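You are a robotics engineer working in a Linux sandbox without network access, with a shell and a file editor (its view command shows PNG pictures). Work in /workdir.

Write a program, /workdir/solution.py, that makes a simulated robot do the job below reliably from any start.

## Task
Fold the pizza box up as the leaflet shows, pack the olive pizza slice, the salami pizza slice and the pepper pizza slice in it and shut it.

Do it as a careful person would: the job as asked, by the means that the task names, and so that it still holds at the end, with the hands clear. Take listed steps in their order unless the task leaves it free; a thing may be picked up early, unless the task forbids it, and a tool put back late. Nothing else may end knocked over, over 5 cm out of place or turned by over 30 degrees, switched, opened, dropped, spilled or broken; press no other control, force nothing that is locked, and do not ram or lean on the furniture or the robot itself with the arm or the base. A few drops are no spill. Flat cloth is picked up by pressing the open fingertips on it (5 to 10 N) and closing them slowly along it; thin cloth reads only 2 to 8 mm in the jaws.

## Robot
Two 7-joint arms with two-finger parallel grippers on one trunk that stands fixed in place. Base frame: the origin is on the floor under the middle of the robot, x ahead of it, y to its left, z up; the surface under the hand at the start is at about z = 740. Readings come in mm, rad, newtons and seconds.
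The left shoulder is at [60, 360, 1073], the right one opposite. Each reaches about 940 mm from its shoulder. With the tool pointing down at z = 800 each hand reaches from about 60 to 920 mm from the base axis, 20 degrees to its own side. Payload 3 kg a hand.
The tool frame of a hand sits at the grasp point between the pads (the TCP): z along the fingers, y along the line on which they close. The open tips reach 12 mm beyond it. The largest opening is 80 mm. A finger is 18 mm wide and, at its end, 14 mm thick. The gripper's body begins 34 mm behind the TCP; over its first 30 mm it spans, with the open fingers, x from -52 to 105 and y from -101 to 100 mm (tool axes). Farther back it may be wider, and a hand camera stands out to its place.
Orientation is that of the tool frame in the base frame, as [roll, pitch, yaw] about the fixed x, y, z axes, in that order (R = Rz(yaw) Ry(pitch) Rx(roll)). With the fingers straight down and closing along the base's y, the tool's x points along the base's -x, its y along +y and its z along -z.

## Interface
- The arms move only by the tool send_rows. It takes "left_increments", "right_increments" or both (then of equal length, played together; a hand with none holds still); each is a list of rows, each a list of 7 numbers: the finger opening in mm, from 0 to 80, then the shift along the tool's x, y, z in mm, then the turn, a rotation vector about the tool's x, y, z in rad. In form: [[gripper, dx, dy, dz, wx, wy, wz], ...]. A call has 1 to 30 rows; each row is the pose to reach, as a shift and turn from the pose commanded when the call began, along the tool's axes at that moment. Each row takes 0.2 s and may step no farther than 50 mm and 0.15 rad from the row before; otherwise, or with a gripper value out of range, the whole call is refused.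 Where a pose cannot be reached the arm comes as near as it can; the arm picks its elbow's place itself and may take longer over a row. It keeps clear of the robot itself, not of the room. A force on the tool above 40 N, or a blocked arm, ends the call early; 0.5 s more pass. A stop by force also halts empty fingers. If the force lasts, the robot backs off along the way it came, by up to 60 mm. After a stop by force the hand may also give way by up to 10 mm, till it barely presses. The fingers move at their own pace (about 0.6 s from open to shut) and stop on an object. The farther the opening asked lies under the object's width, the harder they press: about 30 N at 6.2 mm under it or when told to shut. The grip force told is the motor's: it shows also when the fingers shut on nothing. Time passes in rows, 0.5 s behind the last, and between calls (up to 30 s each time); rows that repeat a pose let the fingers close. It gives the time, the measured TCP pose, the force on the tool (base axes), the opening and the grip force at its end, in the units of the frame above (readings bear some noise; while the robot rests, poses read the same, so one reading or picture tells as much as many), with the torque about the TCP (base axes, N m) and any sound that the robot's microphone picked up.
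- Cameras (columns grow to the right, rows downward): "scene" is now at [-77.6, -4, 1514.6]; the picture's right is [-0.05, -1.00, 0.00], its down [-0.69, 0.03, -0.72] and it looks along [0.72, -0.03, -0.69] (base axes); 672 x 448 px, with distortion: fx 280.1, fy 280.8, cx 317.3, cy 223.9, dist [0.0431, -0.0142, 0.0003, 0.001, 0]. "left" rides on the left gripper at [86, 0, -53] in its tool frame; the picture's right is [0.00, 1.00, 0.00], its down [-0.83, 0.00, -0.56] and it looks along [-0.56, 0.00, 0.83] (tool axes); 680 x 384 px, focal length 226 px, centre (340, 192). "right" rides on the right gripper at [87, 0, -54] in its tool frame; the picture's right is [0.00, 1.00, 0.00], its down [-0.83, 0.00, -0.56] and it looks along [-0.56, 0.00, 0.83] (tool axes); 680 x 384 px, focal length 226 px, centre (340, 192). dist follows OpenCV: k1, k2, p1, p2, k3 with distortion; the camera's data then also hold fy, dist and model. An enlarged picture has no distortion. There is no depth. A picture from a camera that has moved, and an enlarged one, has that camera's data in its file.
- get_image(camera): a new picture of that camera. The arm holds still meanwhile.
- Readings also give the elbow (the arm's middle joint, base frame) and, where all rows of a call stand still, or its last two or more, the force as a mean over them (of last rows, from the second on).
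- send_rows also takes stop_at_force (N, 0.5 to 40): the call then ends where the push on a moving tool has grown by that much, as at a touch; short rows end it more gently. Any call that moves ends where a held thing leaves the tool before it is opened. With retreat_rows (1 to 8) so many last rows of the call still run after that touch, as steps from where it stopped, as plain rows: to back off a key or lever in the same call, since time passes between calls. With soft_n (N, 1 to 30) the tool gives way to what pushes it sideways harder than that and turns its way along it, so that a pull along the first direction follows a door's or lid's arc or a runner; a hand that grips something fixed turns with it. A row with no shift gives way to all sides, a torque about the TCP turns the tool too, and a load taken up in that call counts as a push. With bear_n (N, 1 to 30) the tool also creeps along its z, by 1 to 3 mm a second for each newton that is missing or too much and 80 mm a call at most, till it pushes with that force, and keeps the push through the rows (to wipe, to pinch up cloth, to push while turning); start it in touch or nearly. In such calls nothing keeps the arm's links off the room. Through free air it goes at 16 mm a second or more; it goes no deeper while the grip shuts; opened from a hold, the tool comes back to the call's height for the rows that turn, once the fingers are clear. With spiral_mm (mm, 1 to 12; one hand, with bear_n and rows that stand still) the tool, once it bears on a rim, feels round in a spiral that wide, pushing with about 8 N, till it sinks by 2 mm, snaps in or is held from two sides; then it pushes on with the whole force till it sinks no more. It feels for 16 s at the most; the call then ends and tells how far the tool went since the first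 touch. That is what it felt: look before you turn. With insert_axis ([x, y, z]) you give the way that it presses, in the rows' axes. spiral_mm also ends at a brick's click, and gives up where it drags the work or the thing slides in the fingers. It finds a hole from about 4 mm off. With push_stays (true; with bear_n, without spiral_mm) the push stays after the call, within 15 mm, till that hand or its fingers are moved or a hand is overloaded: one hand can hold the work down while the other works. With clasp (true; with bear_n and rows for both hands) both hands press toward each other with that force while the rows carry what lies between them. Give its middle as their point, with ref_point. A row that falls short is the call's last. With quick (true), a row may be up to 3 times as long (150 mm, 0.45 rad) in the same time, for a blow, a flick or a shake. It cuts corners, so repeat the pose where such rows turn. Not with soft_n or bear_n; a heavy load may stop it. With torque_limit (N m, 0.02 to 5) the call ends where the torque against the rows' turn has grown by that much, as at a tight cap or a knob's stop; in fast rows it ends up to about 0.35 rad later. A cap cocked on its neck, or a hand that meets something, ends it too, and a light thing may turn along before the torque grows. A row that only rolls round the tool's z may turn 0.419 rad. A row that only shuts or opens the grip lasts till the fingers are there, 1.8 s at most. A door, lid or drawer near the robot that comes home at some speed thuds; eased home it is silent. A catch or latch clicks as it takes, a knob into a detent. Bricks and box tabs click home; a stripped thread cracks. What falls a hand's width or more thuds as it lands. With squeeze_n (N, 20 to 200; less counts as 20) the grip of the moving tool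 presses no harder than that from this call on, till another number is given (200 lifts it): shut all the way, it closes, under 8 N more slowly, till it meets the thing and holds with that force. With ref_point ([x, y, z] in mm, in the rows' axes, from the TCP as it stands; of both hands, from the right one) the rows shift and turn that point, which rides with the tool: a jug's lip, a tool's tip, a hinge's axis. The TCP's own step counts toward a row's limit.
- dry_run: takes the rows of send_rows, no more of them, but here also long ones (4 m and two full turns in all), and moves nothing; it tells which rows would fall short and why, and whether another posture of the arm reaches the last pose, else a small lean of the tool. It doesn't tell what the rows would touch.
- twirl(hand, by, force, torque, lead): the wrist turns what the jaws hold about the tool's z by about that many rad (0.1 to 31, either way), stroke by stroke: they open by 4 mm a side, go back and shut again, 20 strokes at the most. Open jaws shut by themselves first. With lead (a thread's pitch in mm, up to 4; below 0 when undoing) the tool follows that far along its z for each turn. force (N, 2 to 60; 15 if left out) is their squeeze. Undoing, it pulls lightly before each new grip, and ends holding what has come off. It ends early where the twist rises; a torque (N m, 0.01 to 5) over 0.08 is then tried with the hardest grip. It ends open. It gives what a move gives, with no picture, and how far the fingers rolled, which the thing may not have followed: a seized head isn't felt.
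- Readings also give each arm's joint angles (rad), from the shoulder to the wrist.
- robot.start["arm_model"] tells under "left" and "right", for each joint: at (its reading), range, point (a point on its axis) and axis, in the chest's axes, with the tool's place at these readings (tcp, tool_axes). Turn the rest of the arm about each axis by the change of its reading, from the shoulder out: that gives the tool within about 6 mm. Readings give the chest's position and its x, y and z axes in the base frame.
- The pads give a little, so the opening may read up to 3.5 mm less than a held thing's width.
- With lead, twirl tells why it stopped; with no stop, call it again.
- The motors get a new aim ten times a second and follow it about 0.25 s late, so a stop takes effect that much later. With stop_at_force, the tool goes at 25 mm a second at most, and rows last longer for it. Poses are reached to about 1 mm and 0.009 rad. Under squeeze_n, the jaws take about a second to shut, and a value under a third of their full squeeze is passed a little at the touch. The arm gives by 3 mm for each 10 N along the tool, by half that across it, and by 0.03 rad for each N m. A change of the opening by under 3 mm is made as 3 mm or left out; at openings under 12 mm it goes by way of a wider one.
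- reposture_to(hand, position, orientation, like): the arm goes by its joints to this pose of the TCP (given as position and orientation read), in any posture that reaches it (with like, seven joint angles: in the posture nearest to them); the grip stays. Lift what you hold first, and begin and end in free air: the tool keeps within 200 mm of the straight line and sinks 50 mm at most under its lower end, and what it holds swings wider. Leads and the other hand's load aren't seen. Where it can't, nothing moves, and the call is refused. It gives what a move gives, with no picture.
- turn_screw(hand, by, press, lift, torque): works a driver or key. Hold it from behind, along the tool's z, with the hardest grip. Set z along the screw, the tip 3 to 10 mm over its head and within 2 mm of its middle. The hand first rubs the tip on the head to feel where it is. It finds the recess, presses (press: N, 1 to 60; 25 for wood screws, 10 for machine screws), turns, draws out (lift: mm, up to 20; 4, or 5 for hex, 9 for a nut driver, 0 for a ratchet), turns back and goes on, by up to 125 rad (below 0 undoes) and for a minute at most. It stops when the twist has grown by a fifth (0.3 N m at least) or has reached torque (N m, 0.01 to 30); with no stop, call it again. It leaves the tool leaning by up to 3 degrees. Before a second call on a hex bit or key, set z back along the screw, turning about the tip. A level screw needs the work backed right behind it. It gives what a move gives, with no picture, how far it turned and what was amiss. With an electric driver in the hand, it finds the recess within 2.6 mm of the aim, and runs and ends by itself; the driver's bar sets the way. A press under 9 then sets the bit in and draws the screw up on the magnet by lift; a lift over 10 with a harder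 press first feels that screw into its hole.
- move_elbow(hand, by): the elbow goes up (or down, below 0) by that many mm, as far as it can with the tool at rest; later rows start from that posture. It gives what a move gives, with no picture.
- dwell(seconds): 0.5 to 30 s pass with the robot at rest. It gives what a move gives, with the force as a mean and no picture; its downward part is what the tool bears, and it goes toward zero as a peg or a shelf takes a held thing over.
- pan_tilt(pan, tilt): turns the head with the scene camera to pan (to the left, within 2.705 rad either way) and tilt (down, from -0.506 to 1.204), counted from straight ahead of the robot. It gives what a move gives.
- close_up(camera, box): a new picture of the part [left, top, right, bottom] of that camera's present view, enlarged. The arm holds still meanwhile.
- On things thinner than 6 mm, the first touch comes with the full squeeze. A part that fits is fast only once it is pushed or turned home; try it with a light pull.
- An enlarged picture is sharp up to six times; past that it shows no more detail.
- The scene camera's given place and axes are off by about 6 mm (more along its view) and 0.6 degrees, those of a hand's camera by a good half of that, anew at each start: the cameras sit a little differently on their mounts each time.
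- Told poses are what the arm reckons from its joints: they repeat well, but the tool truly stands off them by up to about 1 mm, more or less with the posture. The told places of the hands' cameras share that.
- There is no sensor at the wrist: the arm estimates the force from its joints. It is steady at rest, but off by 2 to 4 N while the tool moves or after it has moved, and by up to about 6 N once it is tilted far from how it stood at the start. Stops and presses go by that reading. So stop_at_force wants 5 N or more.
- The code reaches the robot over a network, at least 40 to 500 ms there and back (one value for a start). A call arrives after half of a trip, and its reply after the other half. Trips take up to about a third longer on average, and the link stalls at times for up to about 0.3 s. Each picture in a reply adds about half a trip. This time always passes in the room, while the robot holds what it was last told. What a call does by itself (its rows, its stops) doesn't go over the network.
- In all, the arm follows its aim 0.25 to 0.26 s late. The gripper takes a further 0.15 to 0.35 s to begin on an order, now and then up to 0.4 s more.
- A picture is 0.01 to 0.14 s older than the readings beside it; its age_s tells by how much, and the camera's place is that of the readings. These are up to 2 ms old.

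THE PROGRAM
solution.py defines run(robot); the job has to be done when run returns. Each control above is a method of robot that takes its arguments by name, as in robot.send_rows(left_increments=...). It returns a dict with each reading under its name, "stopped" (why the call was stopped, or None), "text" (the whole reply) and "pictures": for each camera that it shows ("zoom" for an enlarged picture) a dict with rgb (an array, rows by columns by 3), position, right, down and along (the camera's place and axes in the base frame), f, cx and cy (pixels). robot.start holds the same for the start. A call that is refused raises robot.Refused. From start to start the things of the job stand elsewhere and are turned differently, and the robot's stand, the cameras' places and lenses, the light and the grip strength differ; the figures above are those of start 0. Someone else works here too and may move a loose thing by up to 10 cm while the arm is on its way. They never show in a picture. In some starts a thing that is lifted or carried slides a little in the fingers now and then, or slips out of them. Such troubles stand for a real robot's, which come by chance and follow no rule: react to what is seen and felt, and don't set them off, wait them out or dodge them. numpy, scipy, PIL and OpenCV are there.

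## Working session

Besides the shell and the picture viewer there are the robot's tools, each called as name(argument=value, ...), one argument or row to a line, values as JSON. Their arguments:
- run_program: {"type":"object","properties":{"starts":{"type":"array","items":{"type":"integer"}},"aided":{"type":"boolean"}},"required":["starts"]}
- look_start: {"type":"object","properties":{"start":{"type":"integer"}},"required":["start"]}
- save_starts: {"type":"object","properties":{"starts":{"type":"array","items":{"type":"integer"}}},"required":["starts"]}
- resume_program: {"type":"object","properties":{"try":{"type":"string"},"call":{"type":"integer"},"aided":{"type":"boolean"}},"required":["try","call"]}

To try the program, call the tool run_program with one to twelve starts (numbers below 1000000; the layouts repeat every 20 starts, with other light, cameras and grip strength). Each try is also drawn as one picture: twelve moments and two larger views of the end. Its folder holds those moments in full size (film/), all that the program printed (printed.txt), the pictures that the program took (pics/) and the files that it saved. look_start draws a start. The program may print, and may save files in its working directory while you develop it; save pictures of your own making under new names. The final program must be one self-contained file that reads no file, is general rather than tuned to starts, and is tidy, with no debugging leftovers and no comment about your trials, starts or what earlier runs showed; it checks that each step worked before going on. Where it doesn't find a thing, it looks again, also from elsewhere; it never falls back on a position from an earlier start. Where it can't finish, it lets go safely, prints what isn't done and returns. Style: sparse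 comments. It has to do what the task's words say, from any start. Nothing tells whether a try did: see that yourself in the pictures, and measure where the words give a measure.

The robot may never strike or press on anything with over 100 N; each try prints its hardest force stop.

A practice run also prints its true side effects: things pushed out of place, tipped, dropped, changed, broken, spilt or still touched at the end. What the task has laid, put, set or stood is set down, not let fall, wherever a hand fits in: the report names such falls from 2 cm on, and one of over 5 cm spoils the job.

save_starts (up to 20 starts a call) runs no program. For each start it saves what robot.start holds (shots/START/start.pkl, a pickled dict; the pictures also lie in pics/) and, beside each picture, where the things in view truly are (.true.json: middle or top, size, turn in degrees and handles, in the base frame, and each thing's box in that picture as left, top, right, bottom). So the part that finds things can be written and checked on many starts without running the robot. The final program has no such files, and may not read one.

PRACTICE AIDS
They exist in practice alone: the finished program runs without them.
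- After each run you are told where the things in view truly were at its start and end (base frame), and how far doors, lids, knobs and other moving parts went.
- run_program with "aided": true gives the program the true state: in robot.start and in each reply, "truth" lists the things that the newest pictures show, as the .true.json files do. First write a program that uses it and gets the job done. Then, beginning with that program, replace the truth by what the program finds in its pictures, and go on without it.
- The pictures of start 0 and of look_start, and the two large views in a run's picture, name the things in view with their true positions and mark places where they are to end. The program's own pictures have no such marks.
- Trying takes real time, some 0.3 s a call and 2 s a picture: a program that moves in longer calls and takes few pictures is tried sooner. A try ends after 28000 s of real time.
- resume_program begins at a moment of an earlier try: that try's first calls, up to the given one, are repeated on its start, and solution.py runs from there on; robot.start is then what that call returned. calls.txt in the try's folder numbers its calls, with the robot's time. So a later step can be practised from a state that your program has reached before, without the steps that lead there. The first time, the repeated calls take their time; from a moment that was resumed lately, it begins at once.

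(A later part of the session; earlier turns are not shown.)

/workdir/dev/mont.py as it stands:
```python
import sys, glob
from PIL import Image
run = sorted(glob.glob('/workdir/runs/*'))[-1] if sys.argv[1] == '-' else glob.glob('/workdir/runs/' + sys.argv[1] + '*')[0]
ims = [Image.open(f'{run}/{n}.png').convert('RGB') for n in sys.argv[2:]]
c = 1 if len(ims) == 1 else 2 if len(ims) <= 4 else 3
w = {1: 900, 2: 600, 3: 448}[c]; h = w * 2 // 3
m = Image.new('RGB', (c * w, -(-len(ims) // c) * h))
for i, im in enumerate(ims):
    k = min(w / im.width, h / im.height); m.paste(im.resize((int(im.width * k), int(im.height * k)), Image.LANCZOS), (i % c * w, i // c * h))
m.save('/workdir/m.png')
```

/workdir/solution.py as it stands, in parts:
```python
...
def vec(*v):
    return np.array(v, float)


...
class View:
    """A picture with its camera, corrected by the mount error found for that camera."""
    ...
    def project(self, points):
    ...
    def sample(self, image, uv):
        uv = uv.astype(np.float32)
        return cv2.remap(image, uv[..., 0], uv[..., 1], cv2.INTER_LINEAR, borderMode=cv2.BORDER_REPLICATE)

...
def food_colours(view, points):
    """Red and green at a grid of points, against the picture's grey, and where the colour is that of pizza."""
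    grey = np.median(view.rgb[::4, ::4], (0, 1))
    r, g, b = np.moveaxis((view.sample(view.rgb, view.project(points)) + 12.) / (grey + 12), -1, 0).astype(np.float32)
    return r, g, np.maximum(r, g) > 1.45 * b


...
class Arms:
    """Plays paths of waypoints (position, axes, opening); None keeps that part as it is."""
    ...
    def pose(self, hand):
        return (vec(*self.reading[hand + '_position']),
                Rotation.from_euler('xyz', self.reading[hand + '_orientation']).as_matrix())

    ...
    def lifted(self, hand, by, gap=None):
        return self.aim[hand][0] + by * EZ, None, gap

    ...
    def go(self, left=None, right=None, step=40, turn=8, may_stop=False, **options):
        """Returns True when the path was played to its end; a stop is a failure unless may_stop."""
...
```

```bash
cd /workdir && python3 dev/mont.py 073_start1000 pics/199_left pics/211_left pics/212_left pics/218_left pics/217_zoom pics/222_zoom pics/227_left pics/239_left pics/263_left
```

```text
(no output)
```

View /workdir/m.png

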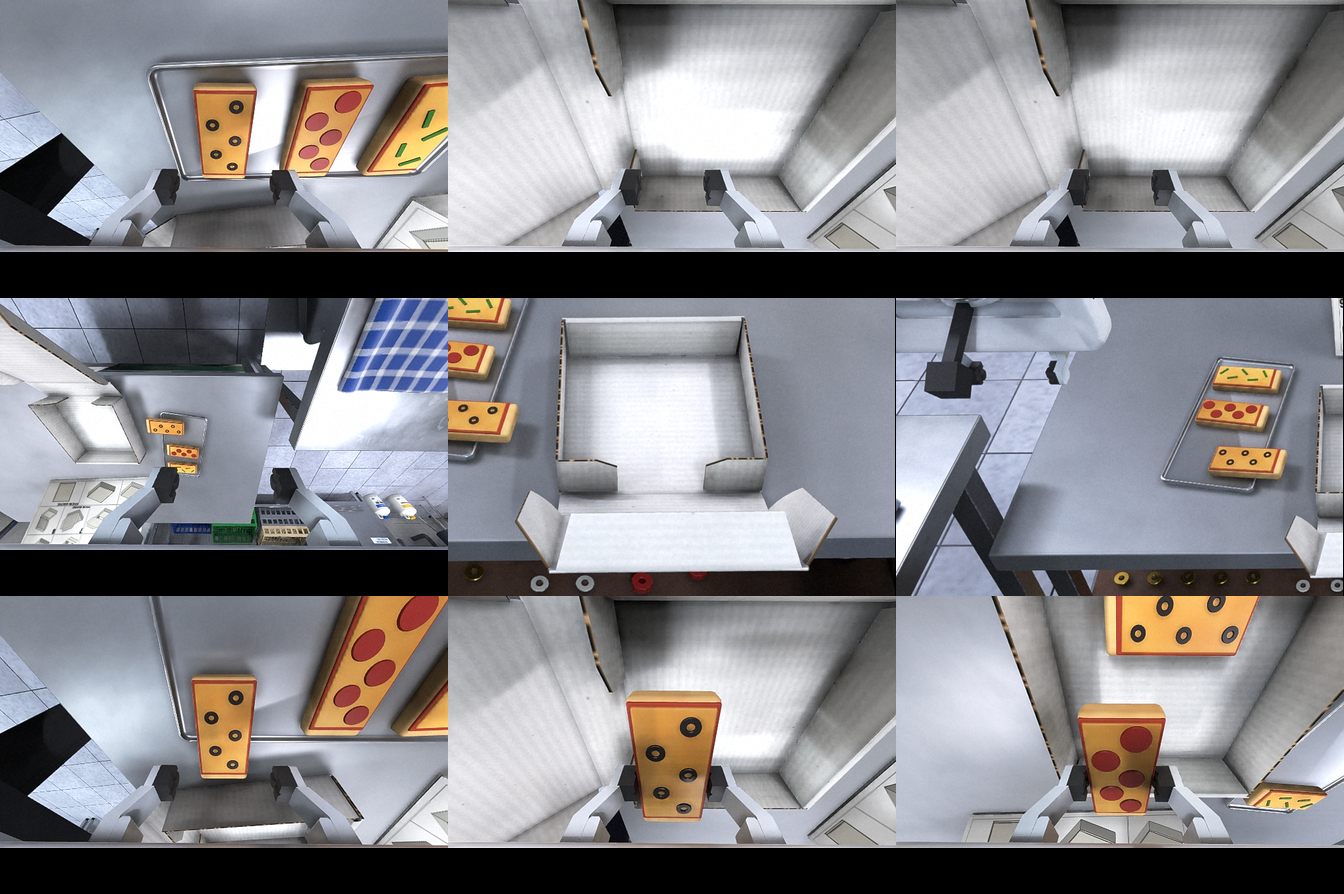

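```bash
cd /workdir && python3 dev/mont.py 073_start2101 pics/203_left pics/215_left pics/219_zoom pics/224_zoom pics/230_left pics/240_left pics/262_left pics/298_left pics/303_zoom; cp m.png m0.png; python3 dev/mont.py 073_start4303 pics/218_left pics/247_left pics/252_zoom pics/257_left pics/261_left pics/277_left pics/275_zoom pics/283_zoom pics/287_left
```

```text
(no output)
```

View /workdir/m0.png

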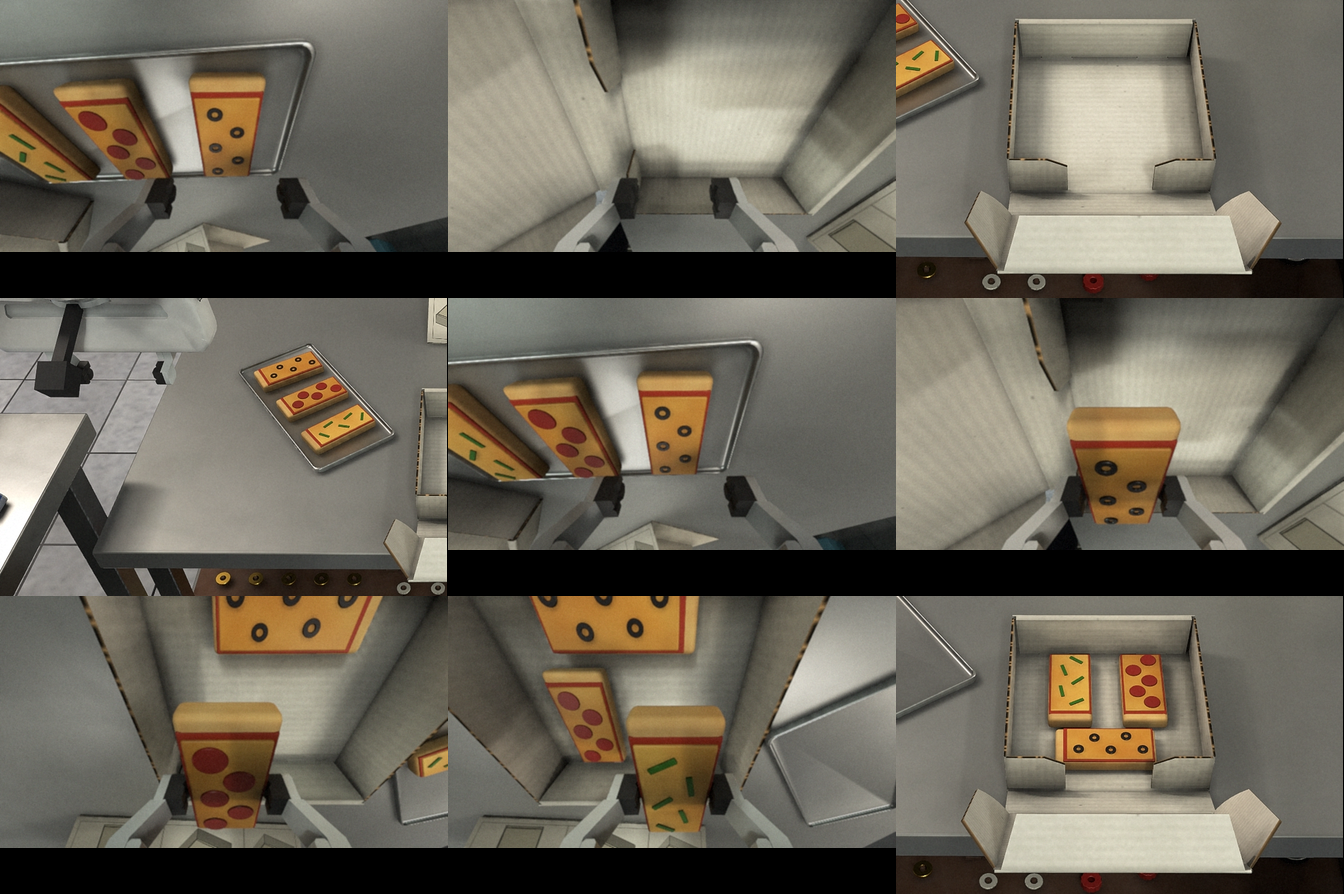

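View /workdir/m.png

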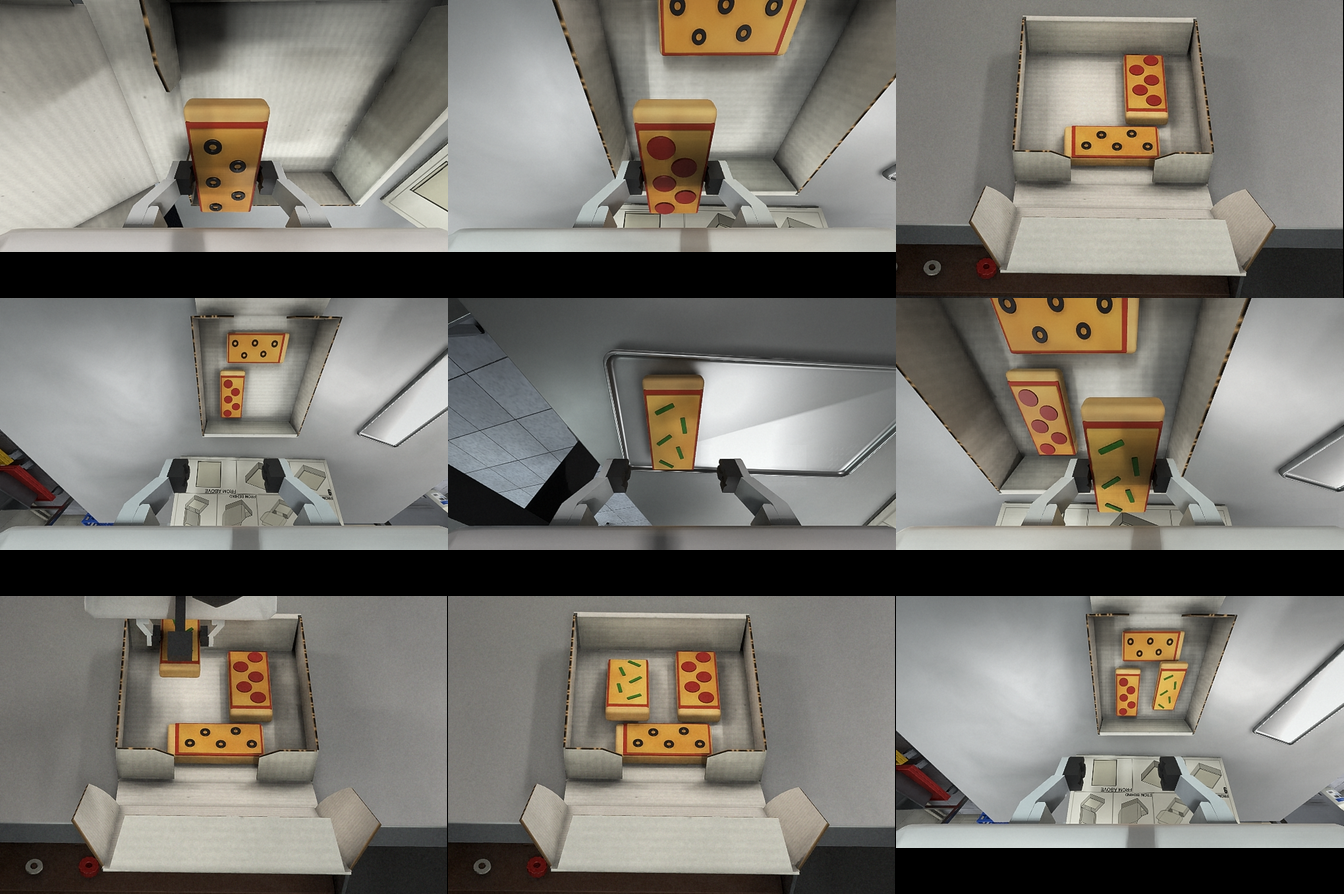

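```bash
cd /workdir && cat src/b_see.py | sed -n 1,75p; cat runs/073_start4303/pics/277_left.json; cat dev/ev.py | head -40
```

```text
# ---------------------------------------------------------------- seeing

class View:
    """A picture with its camera, corrected by the mount error found for that camera."""

    def __init__(self, picture, mount, blockers=()):
        self.picture, self.mount, self.blockers = picture, mount, blockers
        self.rgb = picture['rgb']
        self.told = np.column_stack([picture[k] for k in ('right', 'down', 'along')])
        self.light = cv2.GaussianBlur(np.log(self.rgb.mean(2, dtype=np.float32) + 20), (0, 0), .8)
        self.maps = {}

    @property
    def eye(self):
        return self.picture['position'] + self.told @ self.mount[:3]

    @property
    def axes(self):
        return self.told @ cv2.Rodrigues(np.radians(self.mount[3:]))[0]

    def project(self, points):
        c = (points - self.eye) @ self.axes
        xy = c[..., :2] / np.maximum(c[..., 2:], 1)
        p = self.picture
        if 'dist' in p:
            r2 = np.minimum((xy ** 2).sum(-1, keepdims=True), 3)
            xy = xy * (1 + p['dist'][0] * r2 + p['dist'][1] * r2 ** 2)
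        return xy * (p['f'], p.get('fy', p['f'])) + (p['cx'] - .5, p['cy'] - .5)

    def inside(self, uv, margin=6):
        return (uv > margin).all(-1) & (uv < vec(*self.light.shape[::-1]) - margin - 1).all(-1)

    def sample(self, image, uv):
        uv = uv.astype(np.float32)
        return cv2.remap(image, uv[..., 0], uv[..., 1], cv2.INTER_LINEAR, borderMode=cv2.BORDER_REPLICATE)

    def plan(self, image, xs, ys, z):
        """The picture laid out on a level plane, rows along x."""
        return self.sample(image, self.project(np.stack(np.broadcast_arrays(xs[:, None], ys[None], z), -1)))

    def clear(self, points):
        """Which points no arm hides."""
        ok = np.ones(len(points), bool)
        ray = points - self.eye
        for a, b, radius in self.blockers:
            balls = np.linspace(a, b, int(np.linalg.norm(b - a) / (.6 * radius)) + 2) - self.eye
            k = np.clip(ray @ balls.T / (ray ** 2).sum(1)[:, None], 0, 1)
            ok &= (np.linalg.norm(k[..., None] * ray[:, None] - balls, axis=2) > radius).all(1)
        return ok

    def steps(self, spread):
        """For twelve directions, where the picture darkens that way within `spread` pixels."""
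        if 0 not in self.maps:
            gx, gy = (cv2.Sobel(self.light, cv2.CV_32F, *d) / -8 for d in ((1, 0), (0, 1)))
            size = np.hypot(gx, gy)
            along = [gx * float(cos(a)) + gy * float(sin(a)) for a in range(0, 360, 30)]
            self.maps[0] = np.array([np.clip(g * 16 - .15, 0, 1) * (g > .9 * size) for g in along], np.float32)
        if spread not in self.maps:
            disc = cv2.getStructuringElement(cv2.MORPH_ELLIPSE, (2 * spread + 1,) * 2)
            self.maps[spread] = np.array([cv2.blur(cv2.dilate(m, disc), (3, 3)) for m in self.maps[0]])
        return self.maps[spread]

    def response(self, uv, normal, either, spread):
        way = np.round(np.degrees(np.arctan2(normal[:, 1], normal[:, 0])) / 30).astype(int)
        ok = self.inside(uv, 1)
        u, v = np.moveaxis(np.round(uv * ok[..., None]).astype(int), -1, 0)
        maps = self.steps(spread)
        return np.where(ok, np.maximum(maps[way % 12, v, u], maps[(way + 6 * either) % 12, v, u]), .3)


class Outline:
    """The card's edges that a view should show in a given state.

{"position": [605.6, -6.0, 879.4], "right": [0.0059, 1.0, -0.0022], "down": [0.8288, -0.0037, 0.5596], "along": [0.5596, -0.0051, -0.8287], "f": 226.3, "cx": 340.0, "cy": 192.0, "age_s": 0.034}# usage: ev.py run-prefix...  -> replay all looks, list the poor ones
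import sys; args = sys.argv[1:]; sys.argv = ['x']; __name__ = 'm'
exec(open('/workdir/dev/rl.py').read())
from multiprocessing import Pool
def one(f):
    t0 = time.process_time(); d, w, ok, e, views, ang = redo(f)
    worst = {ab(k): f'{a:.0f}/{b:.0f}' for k, (a, b) in ang.items() if abs(a - b) > (4 if k in ('back', 'lid') else 5 if k == 'flap' else 8)}
    return f[14:], ok, e, w.share, worst, time.process_time() - t0, [a - b for k, (a, b) in ang.items() if k == 'flap' and b > 80 and 'flap' in (d['doubts'] or {})]
fs = sorted(f for a in args for f in glob.glob(f'/workdir/runs/{a}*/look*.pkl'))
import types; sys.modules['m'] = types.ModuleType('m'); sys.modules['m'].one = one
with Pool(2) as p: res = p.map(one, fs)
for f, ok, e, share, worst, t, _ in res:
    if not ok or share < .78 or worst or e is not None and abs(e - (1.5, -.5, 0)).max() > 3: print(f, ok, e, round(share, 2), worst)
E = np.array([r[2] for r in res if r[2] is not None]); print(len(res), E.mean(0), E.std(0), np.percentile([r[3] for r in res], (0, 5, 25, 50)) * 100, np.mean([r[5] for r in res]), vec(*sum([r[6] for r in res], [])))
```

```bash
cd /workdir && cat > dev/held.py <<'EOF'
import sys, glob, json, re
import numpy as np, cv2
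from PIL import Image
sys.path.insert(0, '/workdir')
import solution as S
from solution import *
def load(f):
    d = json.load(open(f[:-4] + '.json')); d = {k: np.array(v) if isinstance(v, list) else v for k, v in d.items()}
    d['rgb'] = np.array(Image.open(f).convert('RGB')); return View(d, np.zeros(6))
def tool(v):
    M = np.array([[0, 1, 0], [-.83, 0, -.56], [-.56, 0, .83]]).T; M /= np.linalg.norm(M, axis=0)
    R = v.told @ M.T
    return v.eye - R @ (86, 0, -53), R
if __name__ == '__main__':
    tiles = []
    for run in sys.argv[1:]:
      for d in sorted(glob.glob(f'/workdir/runs/{run}*')):
        fs = sorted(glob.glob(d + '/pics/*_left.png'))
        for a, b in zip(fs, fs[1:]):
            if int(b.split('/')[-1][:3]) == int(a.split('/')[-1][:3]) + 1:
                v = load(b); p, R = tool(v)
                if not (815 < p[2] < 860 and R[2, 2] < -.99): continue
                grid = np.stack(np.broadcast_arrays(np.arange(12., 90)[:, None], np.arange(-20., 21)[None], 14), -1)
                share = food_colours(v, grid @ R.T + p)[2].mean(1); food = share > .2
                print(b[14:], p.round(), food[:10].all(), 12 + np.argmin([*food, False]) - 52)
                g2 = np.stack(np.broadcast_arrays(np.arange(100., -80, -1)[:, None], np.arange(-40., 41)[None], 14), -1) @ R.T + p
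                im = v.sample(v.rgb, v.project(g2)); m = food_colours(v, g2)[2]
                tiles.append(np.vstack([im, np.uint8(m[..., None] * (255, 255, 255))]))
    n = 16
    tiles += [0 * tiles[0]] * (-len(tiles) % n)
    Image.fromarray(np.vstack([np.hstack(tiles[i:i + n]) for i in range(0, len(tiles), n)])).save('/workdir/m.png')
EOF
python3 dev/held.py 073
```

```text
073_start1000/pics/212_left.png [605. -47. 829.] False -40
073_start1000/pics/239_left.png [604. -47. 828.] True 7
073_start1000/pics/263_left.png [694. -87. 829.] True 0
073_start1000/pics/292_left.png [694.  -7. 829.] True 0
073_start2101/pics/215_left.png [604. -47. 835.] False -40
073_start2101/pics/240_left.png [602. -47. 834.] True -1
073_start2101/pics/262_left.png [691. -87. 829.] True 1
073_start2101/pics/298_left.png [691.  -7. 828.] True -1
073_start3202/pics/226_left.png [599. -44. 839.] True 1
073_start3202/pics/253_left.png [689. -82. 828.] True 4
073_start3202/pics/278_left.png [689.  -2. 828.] True 6
073_start4303/pics/218_left.png [600. -47. 827.] True 5
073_start4303/pics/247_left.png [691. -87. 827.] True 5
073_start4303/pics/277_left.png [692.  -7. 826.] True 5
073_start5404/pics/207_left.png [612. -45. 828.] True 4
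073_start5404/pics/229_left.png [702. -83. 829.] True 4
073_start5404/pics/252_left.png [701.  -3. 829.] True 3
073_start6505/pics/211_left.png [599. -42. 828.] True 4
073_start6505/pics/234_left.png [690. -81. 829.] True 6
073_start6505/pics/274_left.png [689.  -1. 836.] True 7
```

View /workdir/m.png

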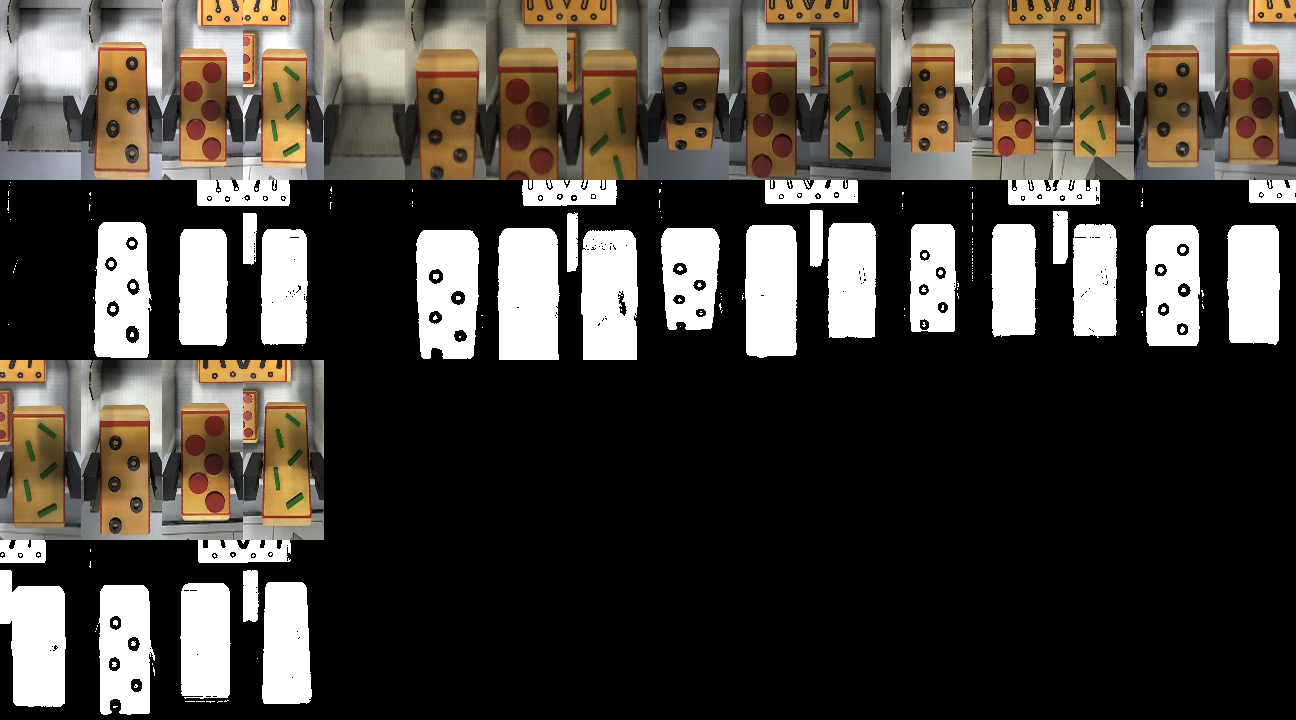

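```bash
cd /workdir && sed -n '168,192p' runs/073_start1000/calls.txt | tr '\n' ';'; echo; sed -n '225,250p' runs/073_start4303/calls.txt | tr '\n' ';'; echo; sed -n '172,192p' runs/073_start2101/calls.txt | tr '\n' ';'; cat dev/build.py; cat dev/hooks.py | head -80
```

```text
168 488.4 s send_rows;169 490.0 s send_rows;170 492.1 s send_rows;171 492.6 s close_up;172 493.2 s get_image;173 497.7 s get_image;174 501.2 s send_rows;175 502.7 s send_rows;176 505.3 s reposture_to;177 505.8 s close_up;178 506.6 s get_image;179 507.3 s get_image;180 512.9 s reposture_to;181 513.4 s close_up;182 518.0 s close_up;183 518.7 s close_up;184 522.7 s send_rows;185 523.1 s get_image;186 524.9 s send_rows;187 525.4 s get_image;188 527.6 s send_rows;189 529.0 s send_rows;190 531.1 s send_rows;191 532.2 s send_rows;192 533.4 s send_rows;
225 533.3 s send_rows;226 534.6 s send_rows;227 536.0 s send_rows;228 536.9 s send_rows;229 537.9 s send_rows;230 538.8 s send_rows;231 540.5 s send_rows;232 545.1 s send_rows;233 545.3 s close_up;234 545.7 s get_image;235 549.2 s get_image;236 550.5 s send_rows;237 554.4 s send_rows;238 555.7 s send_rows;239 558.6 s reposture_to;240 558.8 s close_up;241 563.2 s close_up;242 563.6 s close_up;243 566.9 s send_rows;244 567.1 s get_image;245 569.7 s send_rows;246 569.9 s close_up;247 575.0 s send_rows;248 577.9 s send_rows;249 581.5 s send_rows;250 588.2 s send_rows;
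172 427.0 s send_rows;173 427.9 s send_rows;174 429.3 s send_rows;175 432.7 s send_rows;176 432.8 s close_up;177 433.0 s get_image;178 437.2 s get_image;179 440.1 s send_rows;180 441.3 s send_rows;181 443.7 s reposture_to;182 443.8 s close_up;183 444.0 s get_image;184 444.2 s get_image;185 449.4 s reposture_to;186 449.5 s close_up;187 453.2 s close_up;188 453.5 s close_up;189 457.0 s send_rows;190 457.1 s get_image;191 458.4 s send_rows;192 458.5 s get_image;# usage: build.py "stage stage" [loud] [run stage]   |   build.py final
import os, sys, glob, py_compile
core = ''.join(open(f).read() for f in sorted(glob.glob('/workdir/src/*.py')))
if sys.argv[1] != 'final':
    a = sys.argv[1:]; res = None
    ALL = 'survey fold_near_side fold_far_side fold_front_ears raise_front roll_front fold_back_ears raise_lid fold_flap fold_wings pack lower_lid shut'.split()
    st = a[0].rstrip('+').split()
    direct = not a[0].endswith('+'); a[0] = a[0].rstrip('+')
    if ':' in a[0]: i, j = a[0].split(':'); st = ALL[ALL.index(i) if i else 0:ALL.index(j) + 1 if j else None]
    if len(a) > 2:
        run = sorted(glob.glob(f'/workdir/runs/{a[2]}*'))[0]; res = f'{run}/ck_{a[3]}.pkl'
        calls = [l.split() for l in open(run + '/calls.txt') if 'dwell' in l]
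        print(run, {l.split()[2]: min(calls, key=lambda c: abs(float(c[1]) - float(l.split()[3][2:])))[0] for l in open(run + '/log.txt') if '] ==' in l})
    core += open('/workdir/dev/hooks.py').read() + f'STAGES = {st}\nLOUD = {a[1] if len(a) > 1 else 2}\nRESUME = {res!r}\nDIRECT = {direct}\nPROBE = {os.environ.get("PROBE", "").split()}\n'
else:
    core = ''.join(l for l in core.splitlines(True) if 'self.probe(' not in l).replace('self.share', 'share')
open('/workdir/solution.py', 'w').write(core); py_compile.compile('/workdir/solution.py', doraise=True)


# ---- dev hooks
import pickle, time, traceback
from PIL import Image
np.set_printoptions(precision=1, suppress=True, linewidth=220)
TN = {'front': 'front wall', 'top': 'wall top', 'inner': 'inner wall', 'back': 'back wall', 'lid': 'lid', 'flap': 'lid flap'}
for s_, n_ in ((-1, 'right'), (1, 'left')):
    TN['side', s_] = n_ + ' side'; TN['wing', s_] = n_ + ' lid wing'; TN['ear', s_, 1] = n_ + ' front ear'; TN['ear', s_, -1] = n_ + ' back ear'
def ab(k): return k if isinstance(k, str) else k[0][0] + ('n' if k[1] < 0 else 'f') + ('' if len(k) < 3 else 'F' if k[2] > 0 else 'B')
class Spy:
    def __init__(s, robot): s.r = robot; s.start = robot.start; s.Refused = robot.Refused; s.T = {}; s.n = 0; s.log = open('log.txt', 'w'); s.k = 0
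    def __getattr__(s, name):
        def f(**kw):
            r = getattr(s.r, name)(**kw); s.n += 1
            for t in r.get('truth') or []: s.T[t['name'].replace('pizza box ', '')] = t
            if name == 'send_rows':
                s.say('  mv', [(h[0], len(kw[h + '_increments']), vec(*r[h + '_position']), vec(*r[h + '_ft_force']), r[h + '_finger_gap'], r[h + '_finger_force']) for h in HANDS if h + '_increments' in kw], r['time_s'])
            if r.get('stopped'): s.say('   stop:', r['stopped'][:90], loud='left the tool' not in r['stopped'])
            for line in r.get('text', '').split('\n'):
                if 'out of reach' in line or line.startswith('heard'): s.say('   !', line.replace('out of reach, approached as far as the arm can', 'OOR')[:170], loud='click, click' not in line)
            return r
        return f
    def say(s, *a, loud=False):
        t = ' '.join(map(str, a)).replace('array', ''); s.log.write(f'[{s.n}] {t}\n'); s.log.flush()
        if loud: print(t)
_view, _look = Workplace.view, Workplace.look
def view(self, camera, around=None):
    v = _view(self, camera, around); self.robot.__dict__.setdefault('views', []).append((camera, v)); return v
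def look(self, doubts=None, cameras=(), shapes=({},)):
    kw = dict(shapes=shapes)
    R = self.robot; R.T = {}; R.views = []; before = dict(self.state); t0 = time.process_time(); err = None
    try: out = _look(self, doubts, cameras, **kw)
    except Failed as e: err = e
    R.k += 1; s = self.state; T = R.T
    pickle.dump(dict(views=[(c, {**v.picture, 'rgb': cv2.imencode('.png', v.rgb)[1]}, v.mount.copy(), v.blockers) for c, v in R.views], before=before, after=dict(s), doubts=doubts, truth=T, holder=self.holder, fixed=set(self.fixed), kw=kw), open(f'look{R.k:03d}.pkl', 'wb'))
    t = T.get('pizza box'); d = f"d=({s['x'] - t['centre'][0]:.1f},{s['y'] - t['centre'][1]:.1f},{(s['yaw'] - t['yaw']) % 360 - 180:.1f}) tilt={t.get('tilt')}" if t else ''
    ang = ' '.join(f"{ab(k)}={s[k]:.0f}" + (f"/{T[TN[k]]['now']:.0f}" if TN[k] in T else '') for k in NAMES[1:] if abs(s[k]) > 3 or abs(T.get(TN[k], {}).get('now', 0)) > 3)
    bad = err or any(TN[k] in T and abs(T[TN[k]]['now'] - s[k]) > (4 if k in ('back', 'lid') else 13) for k in NAMES[1:]) or t and np.hypot(s['x'] - t['centre'][0], s['y'] - t['centre'][1]) > 4.5 or (not err and out > 20)
    R.say(f"L{R.k} {sys._getframe(1).f_code.co_name} ({s['x']:.0f},{s['y']:.0f},{s['yaw']:.0f}) {d} ok={self.share:.2f} n={len(R.views)} {ang} {time.process_time() - t0:.1f}s", 'LOST' if err else '', loud=LOUD > 1)
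    if LOUD == 1 and bad: print(f"L{R.k} {sys._getframe(1).f_code.co_name} {d} ok={self.share:.2f}", 'LOST' if err else f'moved={out:.0f}', *[f"{ab(k)}={s[k]:.0f}/{T[TN[k]]['now']:.0f}" for k in NAMES[1:] if TN[k] in T and abs(T[TN[k]]['now'] - s[k]) > 4])
    if err: raise err
    return out
import sys
def probe(self, tag, cams=None):
    R = self.robot
    if not PROBE: return
    R.T = {}; st = sys._getframe(1).f_code.co_name; R.p = R.__dict__.get('p', 0) + 1
    if not any(p in (st, tag) for p in PROBE): return
    for c in cams or (['left'] if 'front' in st else ['right', 'scene']):
        v = self.close_up() if c == 'scene' else self.view(c); Image.fromarray(v.rgb).save(f'p{R.p}{c[0]}.png')
    T = R.T; Q, t = stand(self.state)['base']; b = T.get('pizza box')
    R.say(f'  P{R.p} {tag}', f"box{(vec(*b['centre']) - t) @ Q}" if b else '', ' '.join(f"{ab(k)}={T[TN[k]]['now']:.1f}" for k in NAMES[1:] if abs(T.get(TN[k], {}).get('now', 0)) > 3 and st != 'lay' and (st not in ('shut', 'lower_lid', 'tuck_flap') or k in ('back', 'lid') or k[0] == 'wing' or k[0] == 'ear' and k[2] < 0)),
          *[f"{k[0]}{(vec(*T[k + ' pizza slice']['centre']) - t) @ Q}" for k in KINDS if st == 'lay' and k + ' pizza slice' in T], *[f"|{h[0]}{(self.arms.pose(h)[0] + 12 * self.arms.pose(h)[1][:, 2] - t) @ Q} F{self.arms.force(h) @ Q} g{self.arms.gap(h)}/{self.arms.reading[h + '_finger_force']}" for h in HANDS if h != self.holder and (st not in ('shut', 'lower_lid', 'tuck_flap') or h == 'right')], f"tilt={b.get('tilt')}" if b else '', loud=True)
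_fs = find_slices
def find_slices(view, around, reach):
    f = _fs(view, around, reach); R = SPY[0]; R.f = R.__dict__.get('f', 0) + 1; T = {k: R.T.get(k + ' pizza slice') for k in KINDS}
    pickle.dump(dict(pic={**view.picture, 'rgb': cv2.imencode('.png', view.rgb)[1]}, mount=view.mount, around=around, reach=reach, truth=T), open(f'sl{R.f:03d}.pkl', 'wb'))
    R.say(f'S{R.f}', sys._getframe(1).f_code.co_name, *[f"{k[0]}{m[:2] - T[k]['centre'][:2]}{(h - T[k]['yaw'] + 90) % 180 - 90:.0f}" if T[k] else f'{k[0]}@{m[:2]}' for k, (m, h) in f.items()], loud=LOUD > 1)
    return f
SPY = []
_clear = Job.clear
def clear(self):
    R = self.robot; R.c = R.__dict__.get('c', 0) + 1; R.T = {}
    if self.wide:
        Image.fromarray(self.close_up(60).rgb).save(f'fail{R.c}.png'); T = R.T; b = T.get('pizza box')
        R.say(f'FAIL{R.c} n={R.n}', b and (b['centre'], b['yaw'], b.get('tilt')), ' '.join(f"{ab(k)}={T[TN[k]]['now']:.0f}" for k in NAMES[1:] if abs(T.get(TN[k], {}).get('now', 0)) > 3), loud=True)
    return _clear(self)
Job.clear = clear
Workplace.probe = probe
Arms.force = lambda self, hand: vec(*self.reading[hand + '_ft_force'])
Workplace.view, Workplace.look = view, look
def run(robot):
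    robot = Spy(robot); job = Job(robot); SPY.append(robot)
    if RESUME:
        d = pickle.load(open(RESUME, 'rb')); aim = d.pop('aim'); wide = d.pop('wide'); job.__dict__.update(d); job.wide = View(wide, job.mounts['scene'])
        job.arms.aim = aim
        if 'fixed' not in d and job.state['front'] > 80: job.fix({**FRONTS[-1], NEAR: 89.3, FAR: 89.8, ('ear', 1, 1): 90, ('ear', -1, 1): 90})
    for name in STAGES:
        try:
```

```bash
cd /workdir && sed -n '156,170p' runs/073_start1000/calls.txt | tr '\n' ';'; python3 - <<'EOF'
core = open('/workdir/bak/final073.py').read()
core += '''
np.set_printoptions(precision=1, suppress=True, linewidth=220)
def run(robot):
    arms = Arms(robot)
    def show(tag):
        r = arms.reading; p, R = arms.pose('left')
        T = {t['name']: t for t in robot.get_image(camera='left').get('truth') or []}
        print(tag, p, 'gap', r['left_finger_gap'], r['left_finger_force'], r.get('stopped'), r.get('heard'), [(k[:3], vec(*t['centre']), (vec(*t['centre']) - p) @ R, t.get('tilt')) for k, t in T.items() if 'olive' in k])
    print(robot.start['text'][:200])
    show('grip')
    arms.aim['left'] = (*arms.aim['left'][:2], 46)
    arms.go(left=[arms.lifted('left', 15), arms.lifted('left', 70)], step=15)
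    show('lift')
    arms.go(left=[(arms.aim['left'][0] + (0, -30, 0), None, None)], step=15)
    show('side')
'''
open('/workdir/solution.py', 'w').write(core)
EOF
```

```text
156 469.8 s close_up;157 470.5 s close_up;158 474.6 s send_rows;159 475.1 s get_image;160 476.8 s send_rows;161 477.3 s get_image;162 479.5 s send_rows;163 481.1 s send_rows;164 482.7 s send_rows;165 483.9 s send_rows;166 485.1 s send_rows;167 486.4 s send_rows;168 488.4 s send_rows;169 490.0 s send_rows;170 492.1 s send_rows;
```

resume_program(
  try="073_start1000",
  call=167,
  aided=true,
)

```text
start 1000: the program ran to its end; ended at 493 s after 6 calls; force stops 0; side effects: pizza olive was dropped, not set down; olive pizza slice was let fall 6 cm into its place; picture: runs/074_start1000/film.png
truly, at the start (base frame, mm): pizza box middle [696.0, -176.0, 741.0], turned -169.0 degrees; olive pizza slice middle [666.0, 205.0, 753.0], turned -103.0 degrees; pizza box inside top [697.0, -178.0, 743.0], turned -169.0 degrees; salami pizza slice middle [748.0, 191.0, 753.0], turned -100.0 degrees; pepper pizza slice middle [831.0, 177.0, 753.0], turned -97.0 degrees; pizza box right side middle [572.0, -200.0, 741.0], turned to 0.0 degrees (shut 90.0, open 0.0); pizza box right back ear middle [596.0, -330.0, 741.0], turned to 0.0 degrees (shut 90.0, open 0.0); pizza box right front ear middle [547.0, -70.0, 741.0], turned to -0.0 degrees (shut 90.0, open 0.0); pizza box back wall middle [721.0, -306.0, 741.0], turned to -0.0 degrees (shut 90.0, open 0.0); pizza tray middle [748.0, 191.0, 745.0], turned -100.0 degrees; pizza box right lid wing middle [630.0, -456.0, 741.0], turned to 0.0 degrees (shut 90.0, open 0.0); pizza box inner wall middle [661.0, 10.0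, 741.0], turned to 0.0 degrees (shut 90.0, open 0.0); pizza box front wall middle [672.0, -46.0, 741.0], turned to -0.0 degrees (shut 90.0, open 0.0); pizza box wall top middle [666.0, -18.0, 741.0], turned to -0.0 degrees (shut 90.0, open 0.0); pizza box lid middle [745.0, -431.0, 741.0], turned to 0.0 degrees (shut 90.0, open 0.0); pizza box left side middle [821.0, -152.0, 741.0], turned to 0.0 degrees (shut 90.0, open 0.0)
truly, at the end (base frame, mm): pizza box middle [662.0, -46.0, 741.0], turned 90.0 degrees; olive pizza slice middle [665.0, 172.0, 756.0], turned -102.0 degrees; pizza box inside top [660.0, -46.0, 743.0], turned 90.0 degrees; salami pizza slice middle [748.0, 191.0, 753.0], turned -100.0 degrees; pepper pizza slice middle [831.0, 177.0, 753.0], turned -97.0 degrees; pizza tray middle [748.0, 191.0, 745.0], turned -100.0 degrees; pizza box right side middle [661.0, 56.0, 767.0], turned to 89.0 degrees (shut 90.0, open 0.0); pizza box right back ear middle [558.0, 28.0, 768.0], turned to 89.4 degrees (shut 90.0, open 0.0); pizza box wall top middle [765.0, -45.0, 793.0], turned to 86.2 degrees (shut 90.0, open 0.0); pizza box inner wall middle [761.0, -45.0, 768.0], turned to 93.0 degrees (shut 90.0, open 0.0); pizza box front wall middle [769.0, -45.0, 767.0], turned to 89.4 degrees (shut 90.0, open 0.0); pizza box right lid wing middle [440.0, 63.0, 846.0], turned to 51.9 degrees (shut 90.0, open 0.0); pizza box back wall middle [532.0, -46.0, 754.0], turned to 28.1 degrees (shut 90.0, open 0.0); pizza box left back ear middle [559.0, -119.0, 767.0], turned to 89.7 degrees (shut 90.0, open 0.0); pizza box lid middle [433.0, -46.0, 831.0], turned to 12.2 degrees (shut 90.0, open 0.0); pizza box left side middle [662.0, -148.0, 767.0], turned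 to 89.0 degrees (shut 90.0, open 0.0)
truly, parts that move: pizza box right side turns from 90 (shut) to 0 (open) degrees: 0 at the start, 0 to 90 on the way, 89 at the end; pizza box right back ear turns from 90 (shut) to 0 (open) degrees: 0 at the start, 0 to 150.8 on the way, 89.4 at the end; pizza box right front ear turns from 90 (shut) to 0 (open) degrees: -0 at the start, -0.6 to 146.1 on the way, 89.6 at the end; pizza box back wall turns from 90 (shut) to 0 (open) degrees: -0 at the start, -3.5 to 30.1 on the way, 28.1 at the end; pizza box right lid wing turns from 90 (shut) to 0 (open) degrees: 0 at the start, 0 to 53.1 on the way, 51.9 at the end; pizza box inner wall turns from 90 (shut) to 0 (open) degrees: 0 at the start, 0 to 109.1 on the way, 93 at the end; pizza box front wall turns from 90 (shut) to 0 (open) degrees: -0 at the start, -0.4 to 90.9 on the way, 89.4 at the end; pizza box wall top turns from 90 (shut) to 0 (open) degrees: -0 at the start, -0 to 96.8 on the way, 86.2 at the end
time_s: 486.4
left_position: [666.0, 205.7, 759.6]
left_orientation: [-3.14, -0.004, 1.354]
left_ft_force: [-1.4, 1.2, 1.4]
left_wrist_torque: [-0.22, -0.35, -0.2]
left_finger_gap: 45.8
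left_finger_fo
grip [666.  205.7 759.6] gap 45.8 2.9 None None [('oli', array([666., 205., 753.]), array([-0.7,  0.2,  6.6]), 0)]
lift [665.9 206.  830. ] gap 46.2 2.8 None None [('oli', array([666., 205., 822.]), array([-1. ,  0.3,  8. ]), 0)]
side [665.6 175.6 829.9] gap 44.8 0.1 None None [('oli', array([665., 172., 756.]), array([-3.9,  0.1, 73.9]), 4)]
```

```bash
cd /workdir
python3 - <<'EOF'
core = open('/workdir/bak/final073.py').read()
core += '''
np.set_printoptions(precision=1, suppress=True, linewidth=220)
def run(robot):
    arms = Arms(robot)
    def show(tag):
        r = arms.reading; p, R = arms.pose('left')
        T = {t['name']: t for t in robot.get_image(camera='left').get('truth') or []}
        print(tag, p, 'gap', r['left_finger_gap'], r['left_finger_force'], r.get('stopped'), r.get('heard'), [(k[:3], vec(*t['centre']), (vec(*t['centre']) - p) @ R, t.get('tilt')) for k, t in T.items() if 'slice' in k and (tag == 'a' or 'pepper' in k) or k == 'pizza box' and tag == 'a'])
    show('a')
    arms.aim['left'] = (*arms.aim['left'][:2], 46)
    for i in range(4):
        arms.go(left=[arms.lifted('left', -13.7)], step=8)
        show('down')
'''
open('/workdir/solution.py', 'w').write(core)
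EOF
```

```text
(no output)
```

resume_program(
  try="073_start4303",
  call=236,
  aided=true,
)

```text
start 4303: the program ran to its end; ended at 557 s after 9 calls; force stops 0; side effects: pizza pepper broken; pizza pepper is still touched; pepper pizza slice was let fall 4 cm into its place; picture: runs/075_start4303/film.png
truly, at the start (base frame, mm): pizza box middle [677.0, 13.0, 741.0], turned 164.0 degrees; olive pizza slice middle [768.0, 315.0, 753.0], turned 67.0 degrees; pizza box inside top [676.0, 11.0, 743.0], turned 164.0 degrees; salami pizza slice middle [689.0, 343.0, 753.0], turned 70.0 degrees; pepper pizza slice middle [609.0, 371.0, 753.0], turned 73.0 degrees; pizza box right back ear middle [518.0, -79.0, 741.0], turned to 0.0 degrees (shut 90.0, open 0.0); pizza tray middle [689.0, 343.0, 745.0], turned 70.0 degrees; pizza box right side middle [554.0, 48.0, 741.0], turned to 0.0 degrees (shut 90.0, open 0.0); pizza box right lid wing middle [491.0, -207.0, 741.0], turned to 0.0 degrees (shut 90.0, open 0.0); pizza box right front ear middle [591.0, 175.0, 741.0], turned to -0.0 degrees (shut 90.0, open 0.0); pizza box back wall middle [640.0, -114.0, 741.0], turned to -0.0 degrees (shut 90.0, open 0.0); pizza box inner wall middle [729.0, 195.0, 741.0], turned to 0.0 degrees (shut 90.0, open 0.0); pizza box lid middle [604.0, -236.0, 741.0], turned to 0.0 degrees (shut 90.0, open 0.0); pizza box wall top middle [721.0, 167.0, 741.0], turned to -0.0 degrees (shut 90.0, open 0.0); pizza box front wall middle [713.0, 140.0, 741.0], turned to -0.0 degrees (shut 90.0, open 0.0)
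truly, at the end (base frame, mm): pizza box middle [660.0, -45.0, 741.0], turned 90.0 degrees; olive pizza slice middle [602.0, -46.0, 752.0], turned 90.0 degrees; pizza box inside top [659.0, -45.0, 743.0], turned 90.0 degrees; salami pizza slice middle [690.0, -86.0, 752.0], turned 180.0 degrees; pepper pizza slice middle [679.0, -7.0, 754.0], turned 180.0 degrees; pizza box right side middle [661.0, 57.0, 767.0], turned to 89.1 degrees (shut 90.0, open 0.0); pizza box inner wall middle [760.0, -45.0, 768.0], turned to 89.8 degrees (shut 90.0, open 0.0); pizza box right front ear middle [764.0, 28.0, 767.0], turned to 89.6 degrees (shut 90.0, open 0.0); pizza box wall top middle [764.0, -45.0, 793.0], turned to 89.4 degrees (shut 90.0, open 0.0); pizza box front wall middle [767.0, -45.0, 767.0], turned to 89.4 degrees (shut 90.0, open 0.0); pizza box right back ear middle [557.0, 29.0, 767.0], turned to 89.2 degrees (shut 90.0, open 0.0); pizza box left front ear middle [763.0, -118.0, 767.0], turned to 89.6 degrees (shut 90.0, open 0.0); pizza box left side middle [660.0, -147.0, 767.0], turned to 89.1 degrees (shut 90.0, open 0.0); pizza box back wall middle [530.0, -44.0, 751.0], turned to 22.6 degrees (shut 90.0, open 0.0); pizza box left back ear middle [556.0, -118.0, 767.0], turned to 89.1 degrees (shut 90.0, open 0.0); pizza box lid middle [426.0, -44.0, 823.0], turned to 15.1 degrees (shut 90.0, open 0.0)
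truly, parts that move: pizza box right back ear turns from 90 (shut) to 0 (open) degrees: 0 at the start, -0.1 to 151 on the way, 89.2 at the end; pizza box right side turns from 90 (shut) to 0 (open) degrees: 0 at the start, 0 to 89.4 on the way, 89.1 at the end; pizza box right lid wing turns from 90 (shut) to 0 (open) degrees: 0 at the start, 0 to 51.9 on the way, 51.4 at the end; pizza box right front ear turns from 90 (shut) to 0 (open) degrees: -0 at the start, -0.3 to 146.2 on the way, 89.6 at the end; pizza box back wall turns from 90 (shut) to 0 (open) degrees: -0 at the start, -3.6 to 27.5 on the way, 22.6 at the end; pizza box inner wall turns from 90 (shut) to 0 (open) degrees: 0 at the start, 0 to 101.9 on the way, 89.8 at the end; pizza box lid turns from 90 (shut) to 0 (open) degrees: 0 at the start, -2 to 44.2 on the way, 15.1 at the end; pizza box wall top turns from 90 (shut) to 0 (open) degrees: -0 at the start, -0 to 93.5 on the way, 89.4 at the end
a [675.8  -5.9 816.2] gap 43.3 2.7 None None [('piz', array([660., -45., 741.]), array([ 15.5, -39.1,  75.3]), 0), ('oli', array([601., -45., 752.]), array([ 74.5, -39.6,  64.3]), 0), ('sal', array([690., -86., 752.]), array([-14.8, -79.9,  64.3]), 0), ('pep', array([674.,  -6., 809.]), array([ 1.8, -0.1,  7.2]), 0)]
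down [675.8  -6.5 802.4] gap 46.4 0.0 None None [('pep', array([676.,  -6., 761.]), array([-0.3,  0.6, 41.4]), 10)]
down [675.8  -6.  788.5] gap 46.4 0.0 None None [('pep', array([676.,  -6., 761.]), array([-0.3,  0. , 27.5]), 10)]
down [676.5  -6.2 779.2] gap 46.7 0.3 None None [('pep', array([677.,  -6., 758.]), array([-0.5,  0.2, 21.2]), 9)]
down [678.   -6.8 774. ] gap 46.7 0.2 None None [('pep', array([678.,  -7., 755.]), array([-0. , -0.1, 19. ]), 7)]
```

```bash
cd /workdir && cp bak/final073.py solution.py && python3 - <<'EOF'
import sys; sys.path.insert(0,'/workdir/dev')
from held import *
np.set_printoptions(precision=2, suppress=True, linewidth=200)
v = load('/workdir/runs/073_start4303/pics/277_left.png'); p, R = tool(v)
grid = np.stack(np.broadcast_arrays(np.arange(30., 62,.5)[:, None], np.arange(-20., 21)[None], 14), -1)
r,g,f = food_colours(v, grid @ R.T + p); print(f.mean(1))
print(v.sample(v.rgb, v.project(grid @ R.T + p))[16:30,20], np.median(v.rgb[::4, ::4], (0, 1)))
EOF
```

```text
[0.98 1.   1.   1.   1.   1.   1.   1.   1.   1.   0.98 1.   1.   1.   1.   1.   1.   1.   1.   1.   1.   1.   1.   1.   1.   0.98 0.49 0.98 0.98 0.98 0.98 0.98 0.98 0.98 0.98 0.98 0.98 0.98 0.98
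 0.98 0.98 0.98 0.98 0.95 0.95 0.95 0.93 0.93 0.93 0.88 0.88 0.83 0.59 0.   0.   0.   0.   0.   0.   0.   0.   0.   0.   0.  ]
[[106  56  26]
 [101  37  19]
 [108  36  24]
 [109  37  25]
 [112  38  26]
 [113  38  26]
 [112  38  27]
 [109  40  28]
 [105  48  30]
 [139  98  66]
 [162 130  87]
 [156 127  81]
 [156 126  80]
 [159 128  81]] [148. 139. 120.]
```

```bash
cd /workdir && python3 - <<'EOF'
import sys; sys.path.insert(0,'/workdir/dev')
from held import *
np.set_printoptions(precision=2, suppress=True, linewidth=200)
rows=[]
for d in sorted(glob.glob('/workdir/runs/06[89]*')+glob.glob('/workdir/runs/07[0-3]*')):
    fs = sorted(glob.glob(d + '/pics/*_left.png'))
    for a, b in zip(fs, fs[1:]):
        if int(b.split('/')[-1][:3]) == int(a.split('/')[-1][:3]) + 1:
            v = load(b); p, R = tool(v)
            if not (815 < p[2] < 860 and R[2, 2] < -.99): continue
            grid = np.stack(np.broadcast_arrays(np.arange(12., 90)[:, None], np.arange(-18., 19)[None], 14), -1) @ R.T + p
            grey = np.median(v.rgb[::4, ::4], (0, 1)); r,g,bb = np.moveaxis((v.sample(v.rgb, v.project(grid)) + 12.) / (grey + 12), -1, 0)
            prof = np.median(np.maximum(r,g)/bb, 1); e = np.argmin([*(prof>1.25), False])
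            if e>10: rows.append((e+12-52, prof[:e-3].min(), prof[e+2:e+12].max()))
            else: print('empty', b[14:], prof[:20].max())
rows=np.array(rows); print(len(rows), np.percentile(rows,(0,5,50,95,100),axis=0))
EOF
python3 - <<'EOF'
import glob,re
for d in sorted(glob.glob('/workdir/runs/07[12]*')):
    t=open(d+'/log.txt').read(); t=t[t.index('== pack'):t.index('== lower_lid')]
    out=[]
    for l in t.split('\n'):
        m=re.search(r"mv \[\('l', (\d+), \(\[(.*?)\]\), \(\[.*?\]\), ([\d.]+), (-?[\d.]+)\)",l)
        if m and 40<float(m[3])<49: out.append(m[4])
        elif 'left the tool' in l: out.append('X')
        elif m and out and out[-1]!='|': out.append('|')
    print(d[-8:],' '.join(out))
EOF
```

```text
empty 073_start1000/pics/212_left.png 1.0198079864957537
empty 073_start2101/pics/215_left.png 1.0072483221476511
36 [[-1.    1.45  0.89]
 [-1.    1.49  0.9 ]
 [ 3.    1.64  0.97]
 [ 6.25  1.8   1.  ]
 [ 7.    1.8   1.02]]
start124 
start146 
start168 
start189 
start210 
start231 
start312 
start333 
start354 
start376 
start399 
start407 
```

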